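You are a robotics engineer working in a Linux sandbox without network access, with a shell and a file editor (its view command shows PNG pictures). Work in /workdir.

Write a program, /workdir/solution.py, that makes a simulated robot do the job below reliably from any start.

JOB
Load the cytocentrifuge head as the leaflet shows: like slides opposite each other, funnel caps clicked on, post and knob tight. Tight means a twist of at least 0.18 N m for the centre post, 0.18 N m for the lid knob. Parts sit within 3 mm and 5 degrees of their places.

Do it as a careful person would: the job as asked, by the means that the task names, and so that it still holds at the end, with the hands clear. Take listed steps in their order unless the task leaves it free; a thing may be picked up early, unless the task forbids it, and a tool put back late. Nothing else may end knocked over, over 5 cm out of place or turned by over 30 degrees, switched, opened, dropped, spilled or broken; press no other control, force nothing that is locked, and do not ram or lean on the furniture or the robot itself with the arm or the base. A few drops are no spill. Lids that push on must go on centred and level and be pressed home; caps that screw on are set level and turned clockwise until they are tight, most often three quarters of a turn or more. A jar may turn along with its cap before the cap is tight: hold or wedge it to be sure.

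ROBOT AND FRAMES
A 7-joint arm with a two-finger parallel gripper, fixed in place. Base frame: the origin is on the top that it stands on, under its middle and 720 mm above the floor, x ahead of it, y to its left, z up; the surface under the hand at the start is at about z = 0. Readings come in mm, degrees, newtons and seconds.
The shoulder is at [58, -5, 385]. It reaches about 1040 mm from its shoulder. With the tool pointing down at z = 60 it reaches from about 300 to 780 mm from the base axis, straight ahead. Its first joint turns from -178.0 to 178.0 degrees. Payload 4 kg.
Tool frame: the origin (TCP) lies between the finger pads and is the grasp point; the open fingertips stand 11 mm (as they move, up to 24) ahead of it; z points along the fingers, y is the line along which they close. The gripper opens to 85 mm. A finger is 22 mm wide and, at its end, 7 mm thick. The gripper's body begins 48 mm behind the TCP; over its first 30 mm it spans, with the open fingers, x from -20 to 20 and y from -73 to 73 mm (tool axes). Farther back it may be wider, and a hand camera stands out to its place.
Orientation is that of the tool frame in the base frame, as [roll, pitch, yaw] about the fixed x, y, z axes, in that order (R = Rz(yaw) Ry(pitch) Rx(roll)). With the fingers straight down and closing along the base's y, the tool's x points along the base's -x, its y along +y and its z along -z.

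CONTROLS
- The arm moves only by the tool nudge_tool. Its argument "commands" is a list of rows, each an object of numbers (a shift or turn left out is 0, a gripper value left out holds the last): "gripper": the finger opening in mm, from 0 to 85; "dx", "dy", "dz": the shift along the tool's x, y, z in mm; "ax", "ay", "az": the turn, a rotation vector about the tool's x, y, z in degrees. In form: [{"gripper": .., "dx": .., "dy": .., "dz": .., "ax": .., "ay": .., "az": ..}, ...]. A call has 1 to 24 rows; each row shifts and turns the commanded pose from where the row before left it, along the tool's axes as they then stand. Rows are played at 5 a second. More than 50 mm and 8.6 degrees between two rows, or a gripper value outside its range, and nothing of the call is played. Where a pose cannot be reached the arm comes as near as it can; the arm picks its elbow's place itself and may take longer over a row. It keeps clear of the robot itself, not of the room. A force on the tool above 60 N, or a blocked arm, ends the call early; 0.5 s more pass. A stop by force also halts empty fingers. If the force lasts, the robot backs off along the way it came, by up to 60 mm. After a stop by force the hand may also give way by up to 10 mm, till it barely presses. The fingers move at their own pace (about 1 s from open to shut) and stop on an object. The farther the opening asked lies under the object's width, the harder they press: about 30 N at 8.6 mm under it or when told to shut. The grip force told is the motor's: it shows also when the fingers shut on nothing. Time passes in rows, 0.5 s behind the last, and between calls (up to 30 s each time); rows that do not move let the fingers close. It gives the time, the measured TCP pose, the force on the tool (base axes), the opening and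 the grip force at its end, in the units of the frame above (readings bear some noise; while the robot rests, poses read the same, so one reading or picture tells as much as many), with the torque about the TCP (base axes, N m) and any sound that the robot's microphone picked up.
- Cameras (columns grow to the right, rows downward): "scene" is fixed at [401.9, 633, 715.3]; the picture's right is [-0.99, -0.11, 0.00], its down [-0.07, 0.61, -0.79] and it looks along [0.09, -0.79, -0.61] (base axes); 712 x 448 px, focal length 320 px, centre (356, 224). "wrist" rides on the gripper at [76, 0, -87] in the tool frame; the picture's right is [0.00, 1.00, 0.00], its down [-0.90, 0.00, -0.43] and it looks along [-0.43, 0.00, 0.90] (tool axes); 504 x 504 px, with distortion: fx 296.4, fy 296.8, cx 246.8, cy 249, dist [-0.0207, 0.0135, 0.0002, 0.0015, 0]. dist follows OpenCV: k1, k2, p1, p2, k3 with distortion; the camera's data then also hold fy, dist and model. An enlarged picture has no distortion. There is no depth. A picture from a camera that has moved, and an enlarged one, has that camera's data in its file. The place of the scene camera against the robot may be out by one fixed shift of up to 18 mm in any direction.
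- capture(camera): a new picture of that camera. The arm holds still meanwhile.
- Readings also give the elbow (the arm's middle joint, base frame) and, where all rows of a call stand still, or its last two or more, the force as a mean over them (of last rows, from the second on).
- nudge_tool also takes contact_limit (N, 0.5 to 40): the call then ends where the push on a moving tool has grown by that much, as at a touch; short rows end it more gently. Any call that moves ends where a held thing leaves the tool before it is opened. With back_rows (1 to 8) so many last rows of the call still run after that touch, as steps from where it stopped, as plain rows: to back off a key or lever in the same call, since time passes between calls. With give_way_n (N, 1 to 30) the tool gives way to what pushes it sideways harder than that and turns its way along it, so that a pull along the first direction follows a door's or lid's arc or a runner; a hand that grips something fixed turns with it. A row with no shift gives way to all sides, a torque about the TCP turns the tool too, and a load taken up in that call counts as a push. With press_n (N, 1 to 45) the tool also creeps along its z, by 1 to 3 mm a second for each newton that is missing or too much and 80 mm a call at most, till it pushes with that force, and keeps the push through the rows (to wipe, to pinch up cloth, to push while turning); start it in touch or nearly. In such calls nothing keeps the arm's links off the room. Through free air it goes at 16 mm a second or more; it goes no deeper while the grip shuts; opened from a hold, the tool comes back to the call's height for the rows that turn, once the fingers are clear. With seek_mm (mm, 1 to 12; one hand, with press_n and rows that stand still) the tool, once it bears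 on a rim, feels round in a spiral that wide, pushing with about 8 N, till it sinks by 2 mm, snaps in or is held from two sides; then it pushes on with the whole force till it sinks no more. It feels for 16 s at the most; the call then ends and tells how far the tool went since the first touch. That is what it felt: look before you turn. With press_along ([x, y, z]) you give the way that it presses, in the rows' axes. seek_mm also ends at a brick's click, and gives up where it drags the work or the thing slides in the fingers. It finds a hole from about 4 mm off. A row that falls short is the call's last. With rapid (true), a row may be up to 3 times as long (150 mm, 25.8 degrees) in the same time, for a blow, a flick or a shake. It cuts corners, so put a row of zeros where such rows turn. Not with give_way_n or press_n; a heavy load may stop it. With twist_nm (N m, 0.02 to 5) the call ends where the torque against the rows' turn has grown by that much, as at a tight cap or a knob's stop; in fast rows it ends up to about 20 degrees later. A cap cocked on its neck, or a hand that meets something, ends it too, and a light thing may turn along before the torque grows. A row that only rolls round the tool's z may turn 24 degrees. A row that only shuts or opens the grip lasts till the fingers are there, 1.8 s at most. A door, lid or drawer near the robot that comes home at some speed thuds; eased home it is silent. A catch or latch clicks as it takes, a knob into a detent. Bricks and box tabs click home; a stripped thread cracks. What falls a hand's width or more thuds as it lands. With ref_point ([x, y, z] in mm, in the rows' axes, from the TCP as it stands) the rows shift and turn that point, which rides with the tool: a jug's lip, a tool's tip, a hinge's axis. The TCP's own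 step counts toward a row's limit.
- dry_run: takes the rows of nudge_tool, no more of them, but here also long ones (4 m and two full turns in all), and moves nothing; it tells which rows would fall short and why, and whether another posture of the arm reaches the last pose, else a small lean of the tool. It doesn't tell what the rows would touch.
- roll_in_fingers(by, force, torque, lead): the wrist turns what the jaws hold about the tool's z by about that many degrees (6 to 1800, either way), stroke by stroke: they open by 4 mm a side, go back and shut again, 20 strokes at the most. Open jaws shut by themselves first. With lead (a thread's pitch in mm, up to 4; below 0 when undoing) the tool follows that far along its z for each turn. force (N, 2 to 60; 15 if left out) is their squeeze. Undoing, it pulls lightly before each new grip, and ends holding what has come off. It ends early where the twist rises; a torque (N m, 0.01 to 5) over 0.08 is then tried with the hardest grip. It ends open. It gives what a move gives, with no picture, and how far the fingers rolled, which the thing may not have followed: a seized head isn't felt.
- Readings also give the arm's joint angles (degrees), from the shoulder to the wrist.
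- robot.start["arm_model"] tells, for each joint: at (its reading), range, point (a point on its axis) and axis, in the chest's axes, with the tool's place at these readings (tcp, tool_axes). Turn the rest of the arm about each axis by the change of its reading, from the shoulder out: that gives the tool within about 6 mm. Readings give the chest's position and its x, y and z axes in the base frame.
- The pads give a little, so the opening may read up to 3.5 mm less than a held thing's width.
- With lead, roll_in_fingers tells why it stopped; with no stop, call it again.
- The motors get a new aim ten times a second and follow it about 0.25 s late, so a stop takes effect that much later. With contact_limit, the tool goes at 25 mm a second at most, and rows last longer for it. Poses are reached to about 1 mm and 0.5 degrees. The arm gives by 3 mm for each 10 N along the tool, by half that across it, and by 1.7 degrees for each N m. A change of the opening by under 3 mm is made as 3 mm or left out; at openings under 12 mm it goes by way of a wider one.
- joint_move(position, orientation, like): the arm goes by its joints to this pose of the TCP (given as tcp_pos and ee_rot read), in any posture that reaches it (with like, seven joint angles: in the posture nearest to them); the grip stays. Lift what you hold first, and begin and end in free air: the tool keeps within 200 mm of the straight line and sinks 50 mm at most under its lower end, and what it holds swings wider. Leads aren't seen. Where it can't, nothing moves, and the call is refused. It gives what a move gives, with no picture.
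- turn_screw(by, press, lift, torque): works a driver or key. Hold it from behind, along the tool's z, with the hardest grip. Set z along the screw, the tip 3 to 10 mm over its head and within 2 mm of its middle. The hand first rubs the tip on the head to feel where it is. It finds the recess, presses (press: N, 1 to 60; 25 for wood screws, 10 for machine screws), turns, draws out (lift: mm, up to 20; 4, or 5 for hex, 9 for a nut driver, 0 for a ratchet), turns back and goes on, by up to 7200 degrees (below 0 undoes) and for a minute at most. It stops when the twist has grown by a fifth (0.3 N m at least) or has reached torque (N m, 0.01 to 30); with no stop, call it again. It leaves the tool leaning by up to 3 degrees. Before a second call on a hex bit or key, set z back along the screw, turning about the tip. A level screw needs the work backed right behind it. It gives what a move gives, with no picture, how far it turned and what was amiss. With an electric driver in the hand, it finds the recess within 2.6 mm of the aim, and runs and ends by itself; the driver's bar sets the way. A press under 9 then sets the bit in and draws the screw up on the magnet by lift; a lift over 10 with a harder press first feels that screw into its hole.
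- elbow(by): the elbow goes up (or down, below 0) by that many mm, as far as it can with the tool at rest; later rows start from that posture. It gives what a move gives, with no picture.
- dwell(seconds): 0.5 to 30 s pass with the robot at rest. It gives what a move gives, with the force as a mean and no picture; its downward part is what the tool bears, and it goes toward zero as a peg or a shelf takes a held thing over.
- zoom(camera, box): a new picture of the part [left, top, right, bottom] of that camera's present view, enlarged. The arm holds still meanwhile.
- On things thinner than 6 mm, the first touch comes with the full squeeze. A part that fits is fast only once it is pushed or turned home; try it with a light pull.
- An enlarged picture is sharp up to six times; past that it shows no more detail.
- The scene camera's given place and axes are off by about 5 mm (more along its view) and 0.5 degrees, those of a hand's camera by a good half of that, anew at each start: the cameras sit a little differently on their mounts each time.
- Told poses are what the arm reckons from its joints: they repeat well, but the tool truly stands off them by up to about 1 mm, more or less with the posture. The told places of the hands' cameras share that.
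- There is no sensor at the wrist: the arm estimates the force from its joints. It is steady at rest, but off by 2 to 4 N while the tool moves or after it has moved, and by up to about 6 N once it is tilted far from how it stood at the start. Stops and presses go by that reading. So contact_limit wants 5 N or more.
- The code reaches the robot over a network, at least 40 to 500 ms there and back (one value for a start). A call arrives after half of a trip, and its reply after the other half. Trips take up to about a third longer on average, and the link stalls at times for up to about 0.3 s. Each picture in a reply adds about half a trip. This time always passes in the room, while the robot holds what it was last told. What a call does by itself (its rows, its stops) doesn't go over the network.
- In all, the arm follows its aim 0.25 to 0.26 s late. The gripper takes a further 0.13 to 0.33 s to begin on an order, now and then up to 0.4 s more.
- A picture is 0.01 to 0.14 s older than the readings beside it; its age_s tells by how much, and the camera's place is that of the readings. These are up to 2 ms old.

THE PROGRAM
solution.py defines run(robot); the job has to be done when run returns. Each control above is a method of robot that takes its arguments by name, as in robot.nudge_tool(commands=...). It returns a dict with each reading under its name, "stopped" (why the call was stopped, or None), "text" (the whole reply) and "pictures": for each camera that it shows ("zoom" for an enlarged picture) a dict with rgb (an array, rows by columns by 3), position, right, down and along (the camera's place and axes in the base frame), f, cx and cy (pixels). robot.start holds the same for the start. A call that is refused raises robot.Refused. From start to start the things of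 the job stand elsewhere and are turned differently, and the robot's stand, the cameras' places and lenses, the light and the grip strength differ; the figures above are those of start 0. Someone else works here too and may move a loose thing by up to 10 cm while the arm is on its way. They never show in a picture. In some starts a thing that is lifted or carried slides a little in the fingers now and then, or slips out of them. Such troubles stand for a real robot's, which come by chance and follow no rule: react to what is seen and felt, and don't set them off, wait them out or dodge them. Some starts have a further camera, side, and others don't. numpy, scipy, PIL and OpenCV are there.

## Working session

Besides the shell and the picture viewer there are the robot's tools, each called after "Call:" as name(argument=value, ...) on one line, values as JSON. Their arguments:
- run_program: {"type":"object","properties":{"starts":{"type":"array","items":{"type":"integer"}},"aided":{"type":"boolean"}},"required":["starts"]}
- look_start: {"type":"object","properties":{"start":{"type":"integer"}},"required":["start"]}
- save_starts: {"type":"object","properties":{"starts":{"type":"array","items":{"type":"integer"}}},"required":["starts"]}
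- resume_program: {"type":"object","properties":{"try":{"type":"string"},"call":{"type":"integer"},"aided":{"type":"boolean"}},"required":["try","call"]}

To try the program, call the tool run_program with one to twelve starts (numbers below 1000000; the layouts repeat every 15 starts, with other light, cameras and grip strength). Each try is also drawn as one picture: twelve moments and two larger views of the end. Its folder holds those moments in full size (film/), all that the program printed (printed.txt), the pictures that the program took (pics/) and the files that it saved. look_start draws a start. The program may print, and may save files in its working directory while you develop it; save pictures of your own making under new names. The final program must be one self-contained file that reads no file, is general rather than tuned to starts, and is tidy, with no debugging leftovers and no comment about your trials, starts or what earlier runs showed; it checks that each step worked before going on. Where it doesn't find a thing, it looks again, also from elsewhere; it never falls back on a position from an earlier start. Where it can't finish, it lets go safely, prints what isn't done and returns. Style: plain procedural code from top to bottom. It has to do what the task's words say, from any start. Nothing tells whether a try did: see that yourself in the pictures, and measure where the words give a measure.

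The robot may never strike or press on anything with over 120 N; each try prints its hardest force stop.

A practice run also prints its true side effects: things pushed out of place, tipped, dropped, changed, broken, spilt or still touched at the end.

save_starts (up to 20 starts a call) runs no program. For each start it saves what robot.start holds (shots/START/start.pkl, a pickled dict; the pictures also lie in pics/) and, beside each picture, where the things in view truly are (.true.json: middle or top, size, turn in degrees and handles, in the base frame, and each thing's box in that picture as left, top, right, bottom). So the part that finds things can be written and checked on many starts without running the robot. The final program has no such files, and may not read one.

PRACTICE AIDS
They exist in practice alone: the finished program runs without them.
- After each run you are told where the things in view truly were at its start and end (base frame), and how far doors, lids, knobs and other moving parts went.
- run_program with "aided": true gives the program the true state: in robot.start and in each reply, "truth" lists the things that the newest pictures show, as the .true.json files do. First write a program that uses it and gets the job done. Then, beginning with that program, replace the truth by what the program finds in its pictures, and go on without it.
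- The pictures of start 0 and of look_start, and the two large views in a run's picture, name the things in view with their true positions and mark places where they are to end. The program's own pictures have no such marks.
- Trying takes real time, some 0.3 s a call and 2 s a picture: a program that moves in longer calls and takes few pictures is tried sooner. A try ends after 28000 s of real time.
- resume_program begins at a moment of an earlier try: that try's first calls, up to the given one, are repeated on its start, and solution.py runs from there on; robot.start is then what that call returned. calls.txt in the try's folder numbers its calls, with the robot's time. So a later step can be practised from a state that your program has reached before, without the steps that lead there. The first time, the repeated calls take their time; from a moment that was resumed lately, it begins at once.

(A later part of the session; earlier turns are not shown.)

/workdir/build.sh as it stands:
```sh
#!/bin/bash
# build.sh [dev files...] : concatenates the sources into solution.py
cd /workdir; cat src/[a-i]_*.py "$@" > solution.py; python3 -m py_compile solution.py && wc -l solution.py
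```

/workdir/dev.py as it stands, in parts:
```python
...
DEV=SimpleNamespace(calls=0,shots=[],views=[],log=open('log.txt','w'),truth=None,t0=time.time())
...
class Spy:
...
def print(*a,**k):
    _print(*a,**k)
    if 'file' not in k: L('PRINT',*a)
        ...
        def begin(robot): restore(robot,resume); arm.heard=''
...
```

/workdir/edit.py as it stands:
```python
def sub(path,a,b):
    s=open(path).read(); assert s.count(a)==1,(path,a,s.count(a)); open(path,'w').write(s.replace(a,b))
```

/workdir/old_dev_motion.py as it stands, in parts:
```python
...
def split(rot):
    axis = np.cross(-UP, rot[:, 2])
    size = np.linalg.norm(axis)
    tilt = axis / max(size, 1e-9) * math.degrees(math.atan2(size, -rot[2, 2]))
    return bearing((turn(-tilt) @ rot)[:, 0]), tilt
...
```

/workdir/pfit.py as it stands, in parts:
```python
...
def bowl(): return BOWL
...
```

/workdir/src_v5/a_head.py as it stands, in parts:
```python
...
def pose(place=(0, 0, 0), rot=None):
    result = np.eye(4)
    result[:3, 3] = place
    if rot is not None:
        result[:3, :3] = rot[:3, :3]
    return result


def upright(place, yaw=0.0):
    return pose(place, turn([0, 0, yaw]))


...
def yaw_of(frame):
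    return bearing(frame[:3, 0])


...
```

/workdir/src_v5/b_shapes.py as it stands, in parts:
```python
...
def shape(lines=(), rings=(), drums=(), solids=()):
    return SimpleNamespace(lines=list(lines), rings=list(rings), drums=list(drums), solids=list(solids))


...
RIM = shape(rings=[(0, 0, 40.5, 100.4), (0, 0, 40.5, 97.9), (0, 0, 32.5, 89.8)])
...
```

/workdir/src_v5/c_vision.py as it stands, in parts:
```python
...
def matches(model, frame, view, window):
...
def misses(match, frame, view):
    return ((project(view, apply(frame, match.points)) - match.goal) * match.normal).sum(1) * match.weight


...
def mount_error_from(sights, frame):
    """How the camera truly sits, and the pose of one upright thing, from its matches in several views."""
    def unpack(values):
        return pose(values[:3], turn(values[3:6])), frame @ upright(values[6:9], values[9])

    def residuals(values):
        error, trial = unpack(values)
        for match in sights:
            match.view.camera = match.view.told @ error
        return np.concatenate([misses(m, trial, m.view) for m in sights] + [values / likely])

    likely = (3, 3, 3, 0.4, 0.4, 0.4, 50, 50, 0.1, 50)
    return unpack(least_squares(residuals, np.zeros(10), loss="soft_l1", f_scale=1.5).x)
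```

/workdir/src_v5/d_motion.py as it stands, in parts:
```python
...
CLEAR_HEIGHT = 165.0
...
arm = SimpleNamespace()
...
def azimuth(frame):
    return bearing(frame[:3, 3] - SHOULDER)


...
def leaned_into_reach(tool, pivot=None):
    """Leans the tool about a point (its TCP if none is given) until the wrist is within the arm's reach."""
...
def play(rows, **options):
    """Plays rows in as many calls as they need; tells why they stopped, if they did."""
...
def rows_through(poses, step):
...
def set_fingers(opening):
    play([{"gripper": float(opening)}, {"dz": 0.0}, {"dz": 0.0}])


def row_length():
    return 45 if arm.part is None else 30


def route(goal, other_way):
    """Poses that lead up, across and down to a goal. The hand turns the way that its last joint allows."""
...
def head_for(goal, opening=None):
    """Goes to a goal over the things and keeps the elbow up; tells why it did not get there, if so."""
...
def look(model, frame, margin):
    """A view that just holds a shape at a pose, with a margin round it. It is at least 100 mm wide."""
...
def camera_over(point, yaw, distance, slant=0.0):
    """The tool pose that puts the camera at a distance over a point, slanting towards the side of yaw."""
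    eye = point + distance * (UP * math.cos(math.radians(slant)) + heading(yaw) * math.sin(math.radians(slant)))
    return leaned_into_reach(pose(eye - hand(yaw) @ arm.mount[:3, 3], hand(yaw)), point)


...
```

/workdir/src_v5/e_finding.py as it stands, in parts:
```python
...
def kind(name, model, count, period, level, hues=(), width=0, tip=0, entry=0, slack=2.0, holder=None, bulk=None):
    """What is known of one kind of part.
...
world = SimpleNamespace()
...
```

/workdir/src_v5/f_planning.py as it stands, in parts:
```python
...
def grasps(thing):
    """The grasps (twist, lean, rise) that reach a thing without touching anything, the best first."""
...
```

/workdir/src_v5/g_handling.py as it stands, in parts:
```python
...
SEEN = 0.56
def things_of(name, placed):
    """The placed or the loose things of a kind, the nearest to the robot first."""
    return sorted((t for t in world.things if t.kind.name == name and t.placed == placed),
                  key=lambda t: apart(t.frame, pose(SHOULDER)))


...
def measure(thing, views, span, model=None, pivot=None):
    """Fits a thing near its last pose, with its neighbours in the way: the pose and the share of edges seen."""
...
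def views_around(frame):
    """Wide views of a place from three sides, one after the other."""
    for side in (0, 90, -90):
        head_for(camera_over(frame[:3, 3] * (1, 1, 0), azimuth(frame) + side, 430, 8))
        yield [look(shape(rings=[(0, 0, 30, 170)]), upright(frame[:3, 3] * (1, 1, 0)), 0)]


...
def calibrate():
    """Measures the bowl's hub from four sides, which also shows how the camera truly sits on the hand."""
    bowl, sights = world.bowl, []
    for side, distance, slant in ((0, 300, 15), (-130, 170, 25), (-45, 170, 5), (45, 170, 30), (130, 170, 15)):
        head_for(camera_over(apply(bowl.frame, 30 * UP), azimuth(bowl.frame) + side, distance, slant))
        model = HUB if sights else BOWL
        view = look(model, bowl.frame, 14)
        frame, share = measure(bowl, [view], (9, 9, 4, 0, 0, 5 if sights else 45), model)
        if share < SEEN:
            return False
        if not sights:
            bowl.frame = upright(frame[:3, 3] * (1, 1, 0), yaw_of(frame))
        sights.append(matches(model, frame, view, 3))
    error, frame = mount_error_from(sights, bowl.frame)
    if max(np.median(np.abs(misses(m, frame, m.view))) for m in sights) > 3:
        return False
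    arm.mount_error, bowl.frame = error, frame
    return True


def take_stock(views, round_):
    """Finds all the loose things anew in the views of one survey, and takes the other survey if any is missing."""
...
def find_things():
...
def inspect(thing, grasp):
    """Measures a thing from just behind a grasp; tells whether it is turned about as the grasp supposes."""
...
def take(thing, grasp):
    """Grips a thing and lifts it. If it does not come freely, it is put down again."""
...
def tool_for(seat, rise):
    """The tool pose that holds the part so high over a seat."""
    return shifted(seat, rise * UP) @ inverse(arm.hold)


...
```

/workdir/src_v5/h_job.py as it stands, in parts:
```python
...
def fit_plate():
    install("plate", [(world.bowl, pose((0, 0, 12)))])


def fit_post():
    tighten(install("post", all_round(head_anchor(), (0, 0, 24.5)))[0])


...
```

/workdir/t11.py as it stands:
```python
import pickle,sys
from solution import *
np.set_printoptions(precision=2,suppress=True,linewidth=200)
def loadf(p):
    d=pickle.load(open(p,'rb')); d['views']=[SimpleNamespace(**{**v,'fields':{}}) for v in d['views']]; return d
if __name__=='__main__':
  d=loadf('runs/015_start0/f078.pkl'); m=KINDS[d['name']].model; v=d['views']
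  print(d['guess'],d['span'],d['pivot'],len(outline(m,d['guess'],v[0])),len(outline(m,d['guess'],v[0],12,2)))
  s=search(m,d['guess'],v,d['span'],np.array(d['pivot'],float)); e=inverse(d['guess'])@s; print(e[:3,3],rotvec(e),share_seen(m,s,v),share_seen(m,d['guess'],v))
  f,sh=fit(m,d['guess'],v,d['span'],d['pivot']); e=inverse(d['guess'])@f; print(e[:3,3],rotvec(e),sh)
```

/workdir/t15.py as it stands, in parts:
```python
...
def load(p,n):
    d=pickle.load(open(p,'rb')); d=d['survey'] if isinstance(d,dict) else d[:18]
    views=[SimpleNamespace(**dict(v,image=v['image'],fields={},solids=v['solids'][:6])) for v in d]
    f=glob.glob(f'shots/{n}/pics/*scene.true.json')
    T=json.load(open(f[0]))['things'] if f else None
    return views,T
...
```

```bash
cd /workdir && python3 - <<'E'
from edit import sub
sub('src/g_handling.py','''        frame, share = measure(bowl, [view], (9, 9, 4, 0, 0, 5 if sights else 45), model)
        if share < SEEN:
            return False
        if not sights:
            bowl.frame = upright(frame[:3, 3] * (1, 1, 0), yaw_of(frame))
        sights.append(matches(model, frame, view, 3))
    error, frame = mount_error_from(sights, bowl.frame)
    if max(np.median(np.abs(misses(m, frame, m.view))) for m in sights) > 3:
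        return False
    arm.mount_error, bowl.frame = error, frame
    return True
''','''        if not sights:
            bowl.frame = measure(bowl, [view], (10, 10, 18, 0, 0, 0), RIM)[0]
        frame, share = measure(bowl, [view], (9, 9, 4, 0, 0, 5) if sights else (3, 3, 3, 0, 0, 45), model)
        if not sights:
            bowl.frame = upright(frame[:3, 3] * (1, 1, 0), yaw_of(frame))
        if share < SEEN:
            return False
        sights.append(matches(model, frame, view, 3))
        arm.mount_error, bowl.frame = mount_error_from(sights, bowl.frame)
    return max(np.median(np.abs(misses(m, bowl.frame, m.view))) for m in sights) < 3
''')
sub('src/c_vision.py','likely = (3, 3, 3, 0.4,','likely = (3, 3, 5, 0.4,')
E
cat > exp6.py <<'E'

# ======== experiment: drop parts in mid-carry and take pictures of them
def dump(name,views,**more):
    pickle.dump(dict(views=[dict(vars(v),image=v.image.astype(np.uint8),fields={}) for v in views],**more),open(name,'wb'))
def drop_on_way(goal,rng):
    rows=rows_through(route(goal,False),row_length())
    i=int(rng.integers(3,len(rows)-2)); rows[i]['gripper']=float(arm.opening+16)
    thing,arm.part=arm.part,None
    rows=rows[:i+5]
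    play(rows); arm.aim,arm.aim_known=arm.tool,False
    thing.frame=arm.tool@arm.hold
    set_fingers(85)
    return thing
def run(robot):
  robot=Spy(robot)
  try:
    begin(robot); find_things(); fit_plate()
    rng=np.random.default_rng(int(abs(robot.start['tcp_pos'][0])*10))
    with_post=rng.random()<2 and robot.start['tcp_pos'][1]<0
    if with_post: fit_post()
    n=0
    for name in ('post','clip','funnel','cap','knob','clip','funnel','cap','clip','funnel','cap','clip','funnel','cap'):
        loose=things_of(name,False)
        if not loose: continue
        t=loose[0]
        try:
            g=next(grasps(t),None)
            if g is None: continue
            inspect(t,g); take(t,g)
            drop_on_way(leaned_into_reach(tool_for(upright(world.bowl.frame[:3,3]+rng.uniform(-40,40,3)*(1,1,0),yaw_of(t.frame)),CLEAR_HEIGHT)),rng)
        except Trouble as e:
            print(e); world.things.remove(t); continue
        world.things.remove(t)
        views=[v[0] for v in views_around(t.frame)]
        tr=DEV.truth; tr=tr['things'] if isinstance(tr,dict) else tr
        dump('drop%02d.pkl'%n,views,name=name,last=t.frame,things=[(o.kind.name,o.frame,o.home,o.placed) for o in world.things],truth=tr,white=world.white,home=t.home)
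        print(n,name,t.frame[:3,3].round(),[(x['centre'],x['tilt']) for x in tr if name in x['name'].split()[-1]])
        n+=1
  except Exception: traceback.print_exc(file=sys.stdout)
E
./build.sh dev.py exp6.py
```

```text
1568 solution.py
```

Call:
run_program(starts=[51,1,10], aided=true)

```text
start 51: the program ran to its end; ended at 309 s after 146 calls; force stops 0; side effects: none; picture: runs/030_start51/film.png
truly, at the start (base frame, mm): rotor bowl middle [501.0, -57.0, 26.0], turned 135.0 degrees; carrier plate middle [282.0, 56.0, 16.0], turned 133.0 degrees; slide clip middle [462.0, 142.0, 33.0], turned 133.0 degrees; cell slide middle [416.0, 99.0, 42.0], turned 133.0 degrees; sample funnel middle [879.0, -302.0, 37.0], turned 128.0 degrees; slide clip middle [414.0, 193.0, 33.0], turned 133.0 degrees; cell slide middle [321.0, 202.0, 42.0], turned 133.0 degrees; sample funnel middle [836.0, -247.0, 37.0], turned 128.0 degrees; slide clip middle [366.0, 244.0, 33.0], turned 133.0 degrees; cell slide middle [369.0, 151.0, 42.0], turned 133.0 degrees; sample funnel middle [792.0, -192.0, 37.0], turned 128.0 degrees; slide clip middle [319.0, 295.0, 33.0], turned 133.0 degrees; cell slide middle [273.0, 253.0, 42.0], turned 133.0 degrees; sample funnel middle [749.0, -137.0, 37.0], turned 128.0 degrees; rotor lid middle [694.0, -365.0, 52.0], turned 128.0 degrees; funnel cap middle [676.0, -182.0, 10.0], turned 128.0 degrees
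truly, at the end (base frame, mm): rotor bowl middle [501.0, -57.0, 26.0], turned 135.0 degrees; carrier plate middle [501.0, -57.0, 24.0], turned 134.0 degrees; slide clip middle [462.0, 142.0, 33.0], turned 133.0 degrees; cell slide middle [417.0, 99.0, 42.0], turned 133.0 degrees; sample funnel middle [879.0, -302.0, 37.0], turned 128.0 degrees; slide clip middle [414.0, 193.0, 33.0], turned 133.0 degrees; cell slide middle [321.0, 202.0, 42.0], turned 133.0 degrees; sample funnel middle [836.0, -247.0, 37.0], turned 128.0 degrees; slide clip middle [366.0, 244.0, 33.0], turned 133.0 degrees; cell slide middle [369.0, 151.0, 42.0], turned 133.0 degrees; sample funnel middle [792.0, -192.0, 37.0], turned 128.0 degrees; slide clip middle [319.0, 295.0, 33.0], turned 133.0 degrees; cell slide middle [273.0, 253.0, 42.0], turned 133.0 degrees; sample funnel middle [749.0, -137.0, 37.0], turned 128.0 degrees; rotor lid middle [694.0, -365.0, 52.0], turned 128.0 degrees; funnel cap middle [676.0, -182.0, 10.0], turned 128.0 degrees
Traceback (most recent call last):
  File "solution.py", line 1565, in run
    dump('drop%02d.pkl'%n,views,name=name,last=t.frame,things=[(o.kind.name,o.frame,o.home,o.placed) for o in world.things],truth=tr,white=world.white,home=t.home)
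    ~~~~^^^^^^^^^^^^^^^^^^^^^^^^^^^^^^^^^^^^^^^^^^^^^^^^^^^^^^^^^^^^^^^^^^^^^^^^^^^^^^^^^^^^^^^^^^^^^^^^^^^^^^^^^^^^^^^^^^^^^^^^^^^^^^^^^^^^^^^^^^^^^^^^^^^^^^^^^^^
TypeError: dump() got multiple values for argument 'name'

start 1: the program ran to its end; ended at 376 s after 170 calls; force stops 0; side effects: none; picture: runs/030_start1/film.png
truly, at the start (base frame, mm): rotor bowl middle [556.0, -9.0, 26.0], turned 140.0 degrees; carrier plate middle [357.0, 124.0, 16.0], turned 136.0 degrees; slide clip middle [532.0, 218.0, 33.0], turned 136.0 degrees; cell slide middle [489.0, 174.0, 42.0], turned 136.0 degrees; sample funnel middle [934.0, -197.0, 37.0], turned 132.0 degrees; slide clip middle [482.0, 267.0, 33.0], turned 136.0 degrees; cell slide middle [389.0, 271.0, 42.0], turned 136.0 degrees; sample funnel middle [887.0, -145.0, 37.0], turned 132.0 degrees; slide clip middle [432.0, 316.0, 33.0], turned 136.0 degrees; cell slide middle [439.0, 223.0, 42.0], turned 136.0 degrees; sample funnel middle [840.0, -94.0, 37.0], turned 132.0 degrees; slide clip middle [382.0, 365.0, 33.0], turned 136.0 degrees; cell slide middle [339.0, 320.0, 42.0], turned 136.0 degrees; sample funnel middle [793.0, -42.0, 37.0], turned 132.0 degrees; rotor lid middle [754.0, -273.0, 52.0], turned 132.0 degrees; funnel cap middle [724.0, -91.0, 10.0], turned 132.0 degrees
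truly, at the end (base frame, mm): rotor bowl middle [556.0, -9.0, 26.0], turned 140.0 degrees; carrier plate middle [557.0, -9.0, 24.0], turned 140.0 degrees; slide clip middle [532.0, 218.0, 33.0], turned 136.0 degrees; cell slide middle [488.0, 173.0, 42.0], turned 136.0 degrees; sample funnel middle [934.0, -197.0, 37.0], turned 132.0 degrees; slide clip middle [482.0, 267.0, 33.0], turned 136.0 degrees; cell slide middle [389.0, 271.0, 42.0], turned 136.0 degrees; sample funnel middle [887.0, -145.0, 37.0], turned 132.0 degrees; slide clip middle [432.0, 316.0, 33.0], turned 136.0 degrees; cell slide middle [439.0, 223.0, 42.0], turned 136.0 degrees; sample funnel middle [840.0, -94.0, 37.0], turned 132.0 degrees; slide clip middle [382.0, 365.0, 33.0], turned 136.0 degrees; cell slide middle [339.0, 320.0, 42.0], turned 136.0 degrees; sample funnel middle [793.0, -42.0, 37.0], turned 132.0 degrees; rotor lid middle [754.0, -273.0, 52.0], turned 132.0 degrees; funnel cap middle [724.0, -91.0, 10.0], turned 132.0 degrees
Traceback (most recent call last):
  File "solution.py", line 1565, in run
    dump('drop%02d.pkl'%n,views,name=name,last=t.frame,things=[(o.kind.name,o.frame,o.home,o.placed) for o in world.things],truth=tr,white=world.white,home=t.home)
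    ~~~~^^^^^^^^^^^^^^^^^^^^^^^^^^^^^^^^^^^^^^^^^^^^^^^^^^^^^^^^^^^^^^^^^^^^^^^^^^^^^^^^^^^^^^^^^^^^^^^^^^^^^^^^^^^^^^^^^^^^^^^^^^^^^^^^^^^^^^^^^^^^^^^^^^^^^^^^^^^
TypeError: dump() got multiple values for argument 'name'

start 10: the program ran to its end; ended at 210 s after 84 calls; force stops 0; side effects: none; picture: runs/030_start10/film.png
truly, at the start (base frame, mm): rotor bowl middle [518.0, -55.0, 26.0], turned 133.0 degrees; carrier plate middle [318.0, 100.0, 16.0], turned 132.0 degrees; slide clip middle [499.0, 184.0, 33.0], turned 132.0 degrees; cell slide middle [453.0, 142.0, 42.0], turned 132.0 degrees; sample funnel middle [914.0, -230.0, 37.0], turned 136.0 degrees; slide clip middle [452.0, 235.0, 33.0], turned 132.0 degrees; cell slide middle [359.0, 245.0, 42.0], turned 132.0 degrees; sample funnel middle [864.0, -182.0, 37.0], turned 136.0 degrees; slide clip middle [405.0, 287.0, 33.0], turned 132.0 degrees; cell slide middle [406.0, 194.0, 42.0], turned 132.0 degrees; sample funnel middle [814.0, -133.0, 37.0], turned 136.0 degrees; slide clip middle [357.0, 339.0, 33.0], turned 132.0 degrees; cell slide middle [312.0, 297.0, 42.0], turned 132.0 degrees; sample funnel middle [764.0, -84.0, 37.0], turned 136.0 degrees; rotor lid middle [739.0, -317.0, 52.0], turned 136.0 degrees; funnel cap middle [698.0, -138.0, 10.0], turned 136.0 degrees
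truly, at the end (base frame, mm): rotor bowl middle [518.0, -55.0, 26.0], turned 133.0 degrees; carrier plate middle [518.0, -55.0, 24.0], turned 133.0 degrees; slide clip middle [499.0, 184.0, 33.0], turned 132.0 degrees; cell slide middle [453.0, 142.0, 42.0], turned 132.0 degrees; sample funnel middle [914.0, -230.0, 37.0], turned 136.0 degrees; slide clip middle [452.0, 235.0, 33.0], turned 132.0 degrees; cell slide middle [359.0, 245.0, 42.0], turned 132.0 degrees; sample funnel middle [864.0, -182.0, 37.0], turned 136.0 degrees; slide clip middle [405.0, 287.0, 33.0], turned 132.0 degrees; cell slide middle [406.0, 194.0, 42.0], turned 132.0 degrees; sample funnel middle [814.0, -133.0, 37.0], turned 136.0 degrees; slide clip middle [357.0, 339.0, 33.0], turned 132.0 degrees; cell slide middle [312.0, 297.0, 42.0], turned 132.0 degrees; sample funnel middle [764.0, -84.0, 37.0], turned 136.0 degrees; rotor lid middle [739.0, -317.0, 52.0], turned 136.0 degrees; funnel cap middle [698.0, -138.0, 10.0], turned 136.0 degrees
Traceback (most recent call last):
  File "solution.py", line 1565, in run
    dump('drop%02d.pkl'%n,views,name=name,last=t.frame,things=[(o.kind.name,o.frame,o.home,o.placed) for o in world.things],truth=tr,white=world.white,home=t.home)
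    ~~~~^^^^^^^^^^^^^^^^^^^^^^^^^^^^^^^^^^^^^^^^^^^^^^^^^^^^^^^^^^^^^^^^^^^^^^^^^^^^^^^^^^^^^^^^^^^^^^^^^^^^^^^^^^^^^^^^^^^^^^^^^^^^^^^^^^^^^^^^^^^^^^^^^^^^^^^^^^^
TypeError: dump() got multiple values for argument 'name'
```

```bash
cd /workdir && grep -h -E "FIT [0-5] |mount" runs/030_start51/log.txt | head -8 && python3 - <<'E'
from edit import sub
sub('exp6.py','def dump(name,views,**more):','def dump(path,views,**more):')
sub('exp6.py',"open(name,'wb')","open(path,'wb')")
sub('exp6.py','''        dump('drop''','''        mine=[x for x in tr if name in x['name'].split()[-1] and all(np.hypot(*(np.array(x['centre'][:2])-q))>16 for q in [o.frame[:2,3] for o in world.things if o.kind.name==name]+[q for m,q in earlier if m==name])]
        mine=sorted(mine,key=lambda x:np.hypot(*(np.array(x['centre'][:2])-t.frame[:2,3])))[:1]
        if mine:
            c=np.array(mine[0]['centre']); earlier.append((name,c[:2]))
            for side in (0,-100,100):
                head_for(camera_over(c,azimuth(pose(c))+side,260,22)); views.append(look(shape(rings=[(0,0,0,45)]),pose(c),0))
        dump('drop''')
sub('exp6.py','truth=tr,','truth=tr,mine=mine,')
sub('exp6.py',"[(x['centre'],x['tilt']) for x in tr if name in x['name'].split()[-1]]","[(x['centre'],x['tilt']) for x in mine]")
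sub('exp6.py',"    n=0\n","    n=0; earlier=[]\n")
E
./build.sh dev.py exp6.py
```

```text
60   FIT 0 calibrate bowl 0.96 d [-0.5  2.  -9.9] [0. 0. 0.] at [498.6 -57.5  -9.9] y38.5 tilt0.0
60   FIT 1 calibrate bowl 0.97 d [ 0.  0. -0.] [ 0.  0. -2.] at [498.6 -57.4  -9.9] y36.5 tilt0.0
62   FIT 2 calibrate bowl 0.96 d [-2.4  1.2  0.7] [ 0.   0.  10.6] at [499.1 -57.6   0.7] y45.8 tilt0.0
64   FIT 3 calibrate bowl 0.92 d [ 0.9  1.4 -1.6] [0.  0.  0.8] at [500.2 -55.3  -1.6] y45.8 tilt0.0
66   FIT 4 calibrate bowl 0.92 d [-0.  -0.5 -2.6] [0.  0.  1.1] at [499.9 -57.   -2.6] y45.3 tilt0.0
68   FIT 5 calibrate bowl 0.96 d [ 0.6 -1.1 -1.4] [0.  0.  1.9] at [501.3 -56.7  -1.4] y45.6 tilt0.0
116 mount [ 0.7  1.6 -7.8] [-0.1 -0.3 -0.5]
1574 solution.py
```

Call:
run_program(starts=[51,1,10], aided=true)

```text
start 51: the program ran to its end; ended at 307 s after 149 calls; force stops 0; side effects: none; picture: runs/031_start51/film.png
truly, at the start (base frame, mm): rotor bowl middle [501.0, -57.0, 26.0], turned 135.0 degrees; carrier plate middle [282.0, 56.0, 16.0], turned 133.0 degrees; slide clip middle [462.0, 142.0, 33.0], turned 133.0 degrees; cell slide middle [416.0, 99.0, 42.0], turned 133.0 degrees; sample funnel middle [879.0, -302.0, 37.0], turned 128.0 degrees; slide clip middle [414.0, 193.0, 33.0], turned 133.0 degrees; cell slide middle [321.0, 202.0, 42.0], turned 133.0 degrees; sample funnel middle [836.0, -247.0, 37.0], turned 128.0 degrees; slide clip middle [366.0, 244.0, 33.0], turned 133.0 degrees; cell slide middle [369.0, 151.0, 42.0], turned 133.0 degrees; sample funnel middle [792.0, -192.0, 37.0], turned 128.0 degrees; slide clip middle [319.0, 295.0, 33.0], turned 133.0 degrees; cell slide middle [273.0, 253.0, 42.0], turned 133.0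 degrees; sample funnel middle [749.0, -137.0, 37.0], turned 128.0 degrees; rotor lid middle [694.0, -365.0, 52.0], turned 128.0 degrees; funnel cap middle [676.0, -182.0, 10.0], turned 128.0 degrees
truly, at the end (base frame, mm): rotor bowl middle [501.0, -57.0, 26.0], turned 135.0 degrees; carrier plate middle [501.0, -57.0, 24.0], turned 136.0 degrees; slide clip middle [462.0, 142.0, 33.0], turned 133.0 degrees; cell slide middle [416.0, 98.0, 42.0], turned 133.0 degrees; sample funnel middle [879.0, -302.0, 37.0], turned 128.0 degrees; slide clip middle [414.0, 193.0, 33.0], turned 133.0 degrees; cell slide middle [321.0, 202.0, 42.0], turned 133.0 degrees; sample funnel middle [836.0, -247.0, 37.0], turned 128.0 degrees; slide clip middle [432.0, 75.0, 23.0], turned 139.0 degrees; cell slide middle [369.0, 151.0, 42.0], turned 133.0 degrees; sample funnel middle [792.0, -192.0, 37.0], turned 128.0 degrees; slide clip middle [319.0, 295.0, 33.0], turned 133.0 degrees; cell slide middle [273.0, 253.0, 42.0], turned 133.0 degrees; sample funnel middle [749.0, -137.0, 37.0], turned 128.0 degrees; rotor lid middle [694.0, -365.0, 52.0], turned 128.0 degrees; funnel cap middle [676.0, -182.0, 10.0], turned 128.0 degrees
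0 post [359.  17. 171.] []
Traceback (most recent call last):
  File "solution.py", line 1562, in run
    world.things.remove(t)
    ~~~~~~~~~~~~~~~~~~~^^^
ValueError: The truth value of an array with more than one element is ambiguous. Use a.any() or a.all()

start 1: the program ran to its end; ended at 387 s after 176 calls; force stops 0; side effects: none; picture: runs/031_start1/film.png
truly, at the start (base frame, mm): rotor bowl middle [556.0, -9.0, 26.0], turned 140.0 degrees; carrier plate middle [357.0, 124.0, 16.0], turned 136.0 degrees; slide clip middle [532.0, 218.0, 33.0], turned 136.0 degrees; cell slide middle [489.0, 174.0, 42.0], turned 136.0 degrees; sample funnel middle [934.0, -197.0, 37.0], turned 132.0 degrees; slide clip middle [482.0, 267.0, 33.0], turned 136.0 degrees; cell slide middle [389.0, 271.0, 42.0], turned 136.0 degrees; sample funnel middle [887.0, -145.0, 37.0], turned 132.0 degrees; slide clip middle [432.0, 316.0, 33.0], turned 136.0 degrees; cell slide middle [439.0, 223.0, 42.0], turned 136.0 degrees; sample funnel middle [840.0, -94.0, 37.0], turned 132.0 degrees; slide clip middle [382.0, 365.0, 33.0], turned 136.0 degrees; cell slide middle [339.0, 320.0, 42.0], turned 136.0 degrees; sample funnel middle [793.0, -42.0, 37.0], turned 132.0 degrees; rotor lid middle [754.0, -273.0, 52.0], turned 132.0 degrees; funnel cap middle [724.0, -91.0, 10.0], turned 132.0 degrees
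truly, at the end (base frame, mm): rotor bowl middle [556.0, -9.0, 26.0], turned 140.0 degrees; carrier plate middle [557.0, -9.0, 24.0], turned 140.0 degrees; slide clip middle [532.0, 218.0, 33.0], turned 136.0 degrees; cell slide middle [489.0, 174.0, 42.0], turned 136.0 degrees; sample funnel middle [934.0, -197.0, 37.0], turned 132.0 degrees; slide clip middle [482.0, 267.0, 33.0], turned 136.0 degrees; cell slide middle [389.0, 271.0, 42.0], turned 136.0 degrees; sample funnel middle [887.0, -145.0, 37.0], turned 132.0 degrees; slide clip middle [432.0, 316.0, 33.0], turned 136.0 degrees; cell slide middle [439.0, 223.0, 42.0], turned 136.0 degrees; sample funnel middle [840.0, -94.0, 37.0], turned 132.0 degrees; slide clip middle [367.0, 340.0, 17.0], turned 146.0 degrees; cell slide middle [339.0, 320.0, 42.0], turned 136.0 degrees; sample funnel middle [793.0, -42.0, 37.0], turned 132.0 degrees; rotor lid middle [754.0, -273.0, 52.0], turned 132.0 degrees; funnel cap middle [724.0, -91.0, 10.0], turned 132.0 degrees
0 post [286. 143. 169.] []
Traceback (most recent call last):
  File "solution.py", line 1562, in run
    world.things.remove(t)
    ~~~~~~~~~~~~~~~~~~~^^^
ValueError: The truth value of an array with more than one element is ambiguous. Use a.any() or a.all()

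start 10: the program ran to its end; ended at 221 s after 95 calls; force stops 0; side effects: none; picture: runs/031_start10/film.png
truly, at the start (base frame, mm): rotor bowl middle [518.0, -55.0, 26.0], turned 133.0 degrees; carrier plate middle [318.0, 100.0, 16.0], turned 132.0 degrees; slide clip middle [499.0, 184.0, 33.0], turned 132.0 degrees; cell slide middle [453.0, 142.0, 42.0], turned 132.0 degrees; sample funnel middle [914.0, -230.0, 37.0], turned 136.0 degrees; slide clip middle [452.0, 235.0, 33.0], turned 132.0 degrees; cell slide middle [359.0, 245.0, 42.0], turned 132.0 degrees; sample funnel middle [864.0, -182.0, 37.0], turned 136.0 degrees; slide clip middle [405.0, 287.0, 33.0], turned 132.0 degrees; cell slide middle [406.0, 194.0, 42.0], turned 132.0 degrees; sample funnel middle [814.0, -133.0, 37.0], turned 136.0 degrees; slide clip middle [357.0, 339.0, 33.0], turned 132.0 degrees; cell slide middle [312.0, 297.0, 42.0], turned 132.0 degrees; sample funnel middle [764.0, -84.0, 37.0], turned 136.0 degrees; rotor lid middle [739.0, -317.0, 52.0], turned 136.0 degrees; funnel cap middle [698.0, -138.0, 10.0], turned 136.0 degrees
truly, at the end (base frame, mm): rotor bowl middle [518.0, -55.0, 26.0], turned 133.0 degrees; carrier plate middle [518.0, -55.0, 24.0], turned 132.0 degrees; slide clip middle [499.0, 184.0, 33.0], turned 132.0 degrees; cell slide middle [453.0, 142.0, 42.0], turned 132.0 degrees; sample funnel middle [914.0, -230.0, 37.0], turned 136.0 degrees; slide clip middle [452.0, 235.0, 33.0], turned 132.0 degrees; cell slide middle [359.0, 245.0, 42.0], turned 132.0 degrees; sample funnel middle [864.0, -182.0, 37.0], turned 136.0 degrees; slide clip middle [554.0, 124.0, 8.0], turned -36.0 degrees; cell slide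 middle [406.0, 194.0, 42.0], turned 132.0 degrees; sample funnel middle [814.0, -133.0, 37.0], turned 136.0 degrees; slide clip middle [357.0, 339.0, 33.0], turned 132.0 degrees; cell slide middle [312.0, 297.0, 42.0], turned 132.0 degrees; sample funnel middle [764.0, -84.0, 37.0], turned 136.0 degrees; rotor lid middle [739.0, -317.0, 52.0], turned 136.0 degrees; funnel cap middle [698.0, -138.0, 10.0], turned 136.0 degrees
0 post [488. -40. 171.] []
Traceback (most recent call last):
  File "solution.py", line 1562, in run
    world.things.remove(t)
    ~~~~~~~~~~~~~~~~~~~^^^
ValueError: The truth value of an array with more than one element is ambiguous. Use a.any() or a.all()
```

```bash
cd /workdir && python3 - <<'E'
from edit import sub
s=open('exp6.py').read().replace('world.things.remove(t)','world.things=[o for o in world.things if o is not t]'); open('exp6.py','w').write(s)
sub('src/g_handling.py','''        if not sights:
            bowl.frame = measure(bowl, [view], (10, 10, 18, 0, 0, 0), RIM)[0]
        frame, share = measure(bowl, [view], (9, 9, 4, 0, 0, 5) if sights else (3, 3, 3, 0, 0, 45), model)
        if not sights:
            bowl.frame = upright(frame[:3, 3] * (1, 1, 0), yaw_of(frame))
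        if share < SEEN:
            return False
        sights.append(matches(model, frame, view, 3))
        arm.mount_error, bowl.frame = mount_error_from(sights, bowl.frame)
''','''        if not sights:
            bowl.frame = measure(bowl, [view], (10, 10, 18, 0, 0, 0), RIM)[0]
        frame, share = measure(bowl, [view], (9, 9, 4, 0, 0, 10) if sights else (2, 2, 2, 0, 0, 45), model)
        bowl.frame = upright(frame[:3, 3] * (1, 1, 0), yaw_of(frame))
        if share < SEEN:
            return False
        sights.append(matches(model, frame, view, 3))
        arm.mount_error, bowl.frame = mount_error_from(sights, bowl.frame)
''')
E
./build.sh dev.py exp6.py; python3 -m pyflakes solution.py 2>/dev/null | head -5; python3 - <<'E'
import pickle,glob,numpy as np
seen={}
for p in sorted(glob.glob('/workdir/runs/02[2-8]*/state_found.pkl')):
    lay=int(p.split('start')[1].split('/')[0])%15
    w,a,c=pickle.load(open(p,'rb'))
    seen[lay]=p
    print(lay,p[14:28],len(w['things']),'min %.0f'%min(np.hypot(t.frame[0,3]-60,t.frame[1,3]) for t in w['things']),[(t.kind,t.frame[:2,3].round().tolist()) for t in w['things'] if t.kind in('plate','post','knob','bowl')]) if 0 else None
for lay,p in sorted(seen.items()):
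    w,a,c=pickle.load(open(p,'rb'))
    print(lay,p[14:26],len(w['things']),'min %.0f'%min(np.hypot(t.frame[0,3]-60,t.frame[1,3]) for t in w['things']),[(t.kind,*t.frame[:2,3].round().astype(int).tolist()) for t in w['things'] if t.kind in('plate','post','knob','bowl')])
E
```

```text
1573 solution.py
0 028_start45/ 21 min 184 [('bowl', 551, -19), ('plate', 312, 75), ('post', 171, 146), ('knob', 240, 213)]
1 028_start46/ 21 min 247 [('bowl', 556, -9), ('plate', 356, 124), ('post', 215, 192), ('knob', 281, 260)]
2 025_start32/ 21 min 204 [('bowl', 508, -94), ('plate', 313, 87), ('post', 177, 167), ('knob', 249, 229)]
3 028_start48/ 21 min 262 [('bowl', 581, 14), ('plate', 353, 131), ('post', 216, 210), ('knob', 288, 273)]
4 028_start49/ 21 min 219 [('bowl', 506, -109), ('plate', 580, 177), ('post', 651, 319), ('knob', 718, 251)]
5 025_start35/ 21 min 204 [('bowl', 523, -43), ('plate', 325, 85), ('post', 185, 161), ('knob', 255, 225)]
7 028_start52/ 21 min 215 [('bowl', 559, -78), ('plate', 357, 61), ('post', 221, 142), ('knob', 293, 204)]
8 028_start53/ 21 min 201 [('bowl', 548, -17), ('plate', 324, 93), ('post', 181, 160), ('knob', 247, 229)]
9 025_start39/ 21 min 152 [('bowl', 500, -73), ('plate', 298, 55), ('post', 154, 119), ('knob', 218, 189)]
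10 028_start55/ 21 min 214 [('bowl', 518, -55), ('plate', 318, 101), ('post', 180, 178), ('knob', 251, 242)]
11 028_start56/ 21 min 239 [('bowl', 559, -7), ('plate', 361, 117), ('post', 217, 180), ('knob', 280, 251)]
12 028_start57/ 21 min 209 [('bowl', 524, -41), ('plate', 303, 93), ('post', 170, 178), ('knob', 244, 238)]
13 025_start43/ 20 min 197 [('bowl', 528, -29), ('plate', 303, 85), ('knob', 231, 223)]
14 025_start44/ 21 min 206 [('bowl', 524, -51), ('plate', 317, 92), ('post', 178, 168), ('knob', 247, 233)]
```

Call:
run_program(starts=[51,1,10], aided=true)

```text
start 51: the program ran to its end; ended at 849 s after 374 calls; force stops 0; side effects: none; picture: runs/032_start51/film.png
truly, at the start (base frame, mm): rotor bowl middle [501.0, -57.0, 26.0], turned 135.0 degrees; carrier plate middle [282.0, 56.0, 16.0], turned 133.0 degrees; slide clip middle [462.0, 142.0, 33.0], turned 133.0 degrees; cell slide middle [416.0, 99.0, 42.0], turned 133.0 degrees; sample funnel middle [879.0, -302.0, 37.0], turned 128.0 degrees; slide clip middle [414.0, 193.0, 33.0], turned 133.0 degrees; cell slide middle [321.0, 202.0, 42.0], turned 133.0 degrees; sample funnel middle [836.0, -247.0, 37.0], turned 128.0 degrees; slide clip middle [366.0, 244.0, 33.0], turned 133.0 degrees; cell slide middle [369.0, 151.0, 42.0], turned 133.0 degrees; sample funnel middle [792.0, -192.0, 37.0], turned 128.0 degrees; slide clip middle [319.0, 295.0, 33.0], turned 133.0 degrees; cell slide middle [273.0, 253.0, 42.0], turned 133.0 degrees; sample funnel middle [749.0, -137.0, 37.0], turned 128.0 degrees; rotor lid middle [694.0, -365.0, 52.0], turned 128.0 degrees; funnel cap middle [676.0, -182.0, 10.0], turned 128.0 degrees
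truly, at the end (base frame, mm): rotor bowl middle [450.0, -108.0, 26.0], turned 135.0 degrees; carrier plate middle [450.0, -108.0, 24.0], turned 136.0 degrees; slide clip middle [470.0, -72.0, 34.0], turned -130.0 degrees; cell slide middle [417.0, 99.0, 42.0], turned 133.0 degrees; sample funnel middle [809.0, -224.0, 16.0], turned 128.0 degrees; slide clip middle [423.0, 148.0, 33.0], turned 141.0 degrees; cell slide middle [321.0, 202.0, 42.0], turned 133.0 degrees; sample funnel middle [497.0, -121.0, 30.0], turned 168.0 degrees; slide clip middle [498.0, 34.0, 8.0], turned -79.0 degrees; cell slide middle [369.0, 151.0, 42.0], turned 133.0 degrees; sample funnel middle [746.0, -207.0, 26.0], turned 122.0 degrees; slide clip middle [319.0, 295.0, 33.0], turned 133.0 degrees; cell slide middle [273.0, 253.0, 42.0], turned 133.0 degrees; sample funnel middle [529.0, -83.0, 40.0], turned 134.0 degrees; rotor lid middle [694.0, -365.0, 52.0], turned 128.0 degrees; funnel cap middle [500.0, -160.0, 31.0], turned 47.0 degrees
0 post [329. -14. 171.] []
1 clip [422. -41. 170.] [([498.0, 34.0, 8.0], 90)]
2 funnel [ 453. -136.  166.] [([528.0, -84.0, 40.0], 84)]
3 cap [ 519. -207.  171.] []
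4 knob [266. 131. 170.] []
5 clip [439.  53. 170.] [([423.0, 148.0, 33.0], 0)]
6 funnel [ 665. -176.  173.] [([746.0, -207.0, 26.0], 108)]
7 cap [ 527. -190.  170.] []
8 clip [ 432. -109.  165.] [([470.0, -73.0, 35.0], 90)]
9 funnel [ 430. -147.  165.] [([497.0, -120.0, 31.0], 78)]
10 cap [432. -85. 164.] []
the clip is not where it was
11 funnel [ 653. -202.  172.] [([809.0, -224.0, 16.0], 81)]
12 cap [ 460. -137.  165.] [([500.0, -160.0, 31.0], 83)]

start 1: the program ran to its end; ended at 917 s after 349 calls; force stops 0; side effects: none; picture: runs/032_start1/film.png
truly, at the start (base frame, mm): rotor bowl middle [556.0, -9.0, 26.0], turned 140.0 degrees; carrier plate middle [357.0, 124.0, 16.0], turned 136.0 degrees; slide clip middle [532.0, 218.0, 33.0], turned 136.0 degrees; cell slide middle [489.0, 174.0, 42.0], turned 136.0 degrees; sample funnel middle [934.0, -197.0, 37.0], turned 132.0 degrees; slide clip middle [482.0, 267.0, 33.0], turned 136.0 degrees; cell slide middle [389.0, 271.0, 42.0], turned 136.0 degrees; sample funnel middle [887.0, -145.0, 37.0], turned 132.0 degrees; slide clip middle [432.0, 316.0, 33.0], turned 136.0 degrees; cell slide middle [439.0, 223.0, 42.0], turned 136.0 degrees; sample funnel middle [840.0, -94.0, 37.0], turned 132.0 degrees; slide clip middle [382.0, 365.0, 33.0], turned 136.0 degrees; cell slide middle [339.0, 320.0, 42.0], turned 136.0 degrees; sample funnel middle [793.0, -42.0, 37.0], turned 132.0 degrees; rotor lid middle [754.0, -273.0, 52.0], turned 132.0 degrees; funnel cap middle [724.0, -91.0, 10.0], turned 132.0 degrees
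truly, at the end (base frame, mm): rotor bowl middle [556.0, -9.0, 26.0], turned 140.0 degrees; carrier plate middle [557.0, -9.0, 24.0], turned 140.0 degrees; slide clip middle [447.0, 277.0, 17.0], turned -53.0 degrees; cell slide middle [489.0, 174.0, 42.0], turned 136.0 degrees; sample funnel middle [774.0, -74.0, 20.0], turned 63.0 degrees; slide clip middle [587.0, 29.0, 40.0], turned -138.0 degrees; cell slide middle [387.0, 270.0, 42.0], turned 136.0 degrees; sample funnel middle [715.0, 21.0, 10.0], turned -136.0 degrees; slide clip middle [535.0, 29.0, 26.0], turned 140.0 degrees; cell slide middle [439.0, 223.0, 42.0], turned 136.0 degrees; sample funnel middle [791.0, -26.0, 17.0], turned 94.0 degrees; slide clip middle [373.0, 315.0, 16.0], turned -171.0 degrees; cell slide middle [337.0, 318.0, 42.0], turned 136.0 degrees; sample funnel middle [863.0, -57.0, 17.0], turned -173.0 degrees; rotor lid middle [754.0, -273.0, 52.0], turned 132.0 degrees; funnel cap middle [545.0, -84.0, 24.0], turned -126.0 degrees
0 post [286. 143. 170.] []
1 clip [438. 265. 170.] [([373.0, 315.0, 16.0], 90)]
2 funnel [668. -49. 172.] [([863.0, -57.0, 17.0], 90)]
the fingers did not close on the cap
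3 knob [578.   9. 164.] []
4 clip [545.  10. 164.] [([535.0, 29.0, 26.0], 90)]
5 funnel [656. -11. 173.] [([791.0, -26.0, 17.0], 78)]
6 cap [593. -32. 171.] []
7 clip [586. -11. 170.] [([587.0, 29.0, 40.0], 95)]
8 funnel [618. -37. 171.] [([715.0, 21.0, 10.0], 81)]
9 cap [584. -19. 170.] []
10 clip [532. 111. 170.] [([447.0, 277.0, 17.0], 93)]
11 funnel [581. -27. 171.] [([774.0, -74.0, 20.0], 90)]
12 cap [587.  -5. 166.] [([545.0, -84.0, 24.0], 180)]

start 10: the program ran to its end; ended at 803 s after 341 calls; force stops 0; side effects: none; picture: runs/032_start10/film.png
truly, at the start (base frame, mm): rotor bowl middle [518.0, -55.0, 26.0], turned 133.0 degrees; carrier plate middle [318.0, 100.0, 16.0], turned 132.0 degrees; slide clip middle [499.0, 184.0, 33.0], turned 132.0 degrees; cell slide middle [453.0, 142.0, 42.0], turned 132.0 degrees; sample funnel middle [914.0, -230.0, 37.0], turned 136.0 degrees; slide clip middle [452.0, 235.0, 33.0], turned 132.0 degrees; cell slide middle [359.0, 245.0, 42.0], turned 132.0 degrees; sample funnel middle [864.0, -182.0, 37.0], turned 136.0 degrees; slide clip middle [405.0, 287.0, 33.0], turned 132.0 degrees; cell slide middle [406.0, 194.0, 42.0], turned 132.0 degrees; sample funnel middle [814.0, -133.0, 37.0], turned 136.0 degrees; slide clip middle [357.0, 339.0, 33.0], turned 132.0 degrees; cell slide middle [312.0, 297.0, 42.0], turned 132.0 degrees; sample funnel middle [764.0, -84.0, 37.0], turned 136.0 degrees; rotor lid middle [739.0, -317.0, 52.0], turned 136.0 degrees; funnel cap middle [698.0, -138.0, 10.0], turned 136.0 degrees
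truly, at the end (base frame, mm): rotor bowl middle [518.0, -55.0, 26.0], turned 133.0 degrees; carrier plate middle [518.0, -55.0, 24.0], turned 133.0 degrees; slide clip middle [474.0, -40.0, 32.0], turned 136.0 degrees; cell slide middle [453.0, 142.0, 42.0], turned 132.0 degrees; sample funnel middle [885.0, -242.0, 30.0], turned -32.0 degrees; slide clip middle [546.0, 114.0, 8.0], turned -108.0 degrees; cell slide middle [359.0, 245.0, 42.0], turned 132.0 degrees; sample funnel middle [852.0, -153.0, 16.0], turned 112.0 degrees; slide clip middle [628.0, 34.0, 8.0], turned -95.0 degrees; cell slide middle [406.0, 194.0, 42.0], turned 132.0 degrees; sample funnel middle [763.0, -129.0, 20.0], turned -75.0 degrees; slide clip middle [327.0, 316.0, 12.0], turned 41.0 degrees; cell slide middle [312.0, 297.0, 42.0], turned 132.0 degrees; sample funnel middle [598.0, -43.0, 43.0], turned 162.0 degrees; rotor lid middle [739.0, -317.0, 52.0], turned 136.0 degrees; funnel cap middle [696.0, -136.0, 10.0], turned 131.0 degrees
0 post [487. -42. 171.] []
1 clip [489.  80. 169.] [([628.0, 34.0, 8.0], 90)]
2 funnel [490. -24. 165.] [([598.0, -43.0, 44.0], 65)]
3 cap [557. -29. 165.] []
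the fingers did not close on the knob
4 clip [408. 198. 170.] [([327.0, 316.0, 12.0], 90)]
5 funnel [605. -77. 172.] [([763.0, -129.0, 20.0], 90)]
6 cap [539. -70. 170.] []
7 clip [500.   6. 171.] [([546.0, 114.0, 8.0], 90)]
8 funnel [ 719. -140.  172.] [([852.0, -153.0, 16.0], 75)]
9 cap [597. -94. 171.] []
10 clip [478. -50. 165.] [([474.0, -40.0, 32.0], 91)]
11 funnel [ 724. -161.  172.] [([885.0, -242.0, 30.0], 70)]
12 cap [601. -84. 170.] [([696.0, -136.0, 10.0], 0)]
```

```bash
cd /workdir && ls runs/032_start*/drop* | wc -l && cat > t34.py <<'E'
from t11 import *
import glob
def loadd(p):
    d=pickle.load(open(p,'rb')); d['views']=[SimpleNamespace(**{**v,'fields':{}}) for v in d['views']]; return d
def bright(im): return np.ascontiguousarray(((im/max(1,np.percentile(im,99.5))).clip(0,1)**0.8*255).astype(np.uint8))
if __name__=='__main__':
  ims=[]
  for p in sorted(glob.glob(f'runs/{sys.argv[1]}/drop*.pkl'))[:12]:
    d=loadd(p); im=cv2.resize(bright(d['views'][0].image),(400,400),interpolation=cv2.INTER_AREA)
    cv2.putText(im,p[-6:-4]+' '+d['name'],(3,18),0,0.6,(255,255,0),2); ims.append(im)
  while len(ims)%4: ims.append(ims[0]*0)
  cv2.imwrite('v/a.png',np.vstack([np.hstack(ims[i:i+4]) for i in range(0,len(ims),4)])[:,:,::-1])
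E
./build.sh; python3 t34.py 032_start1
```

```text
39
1436 solution.py
```

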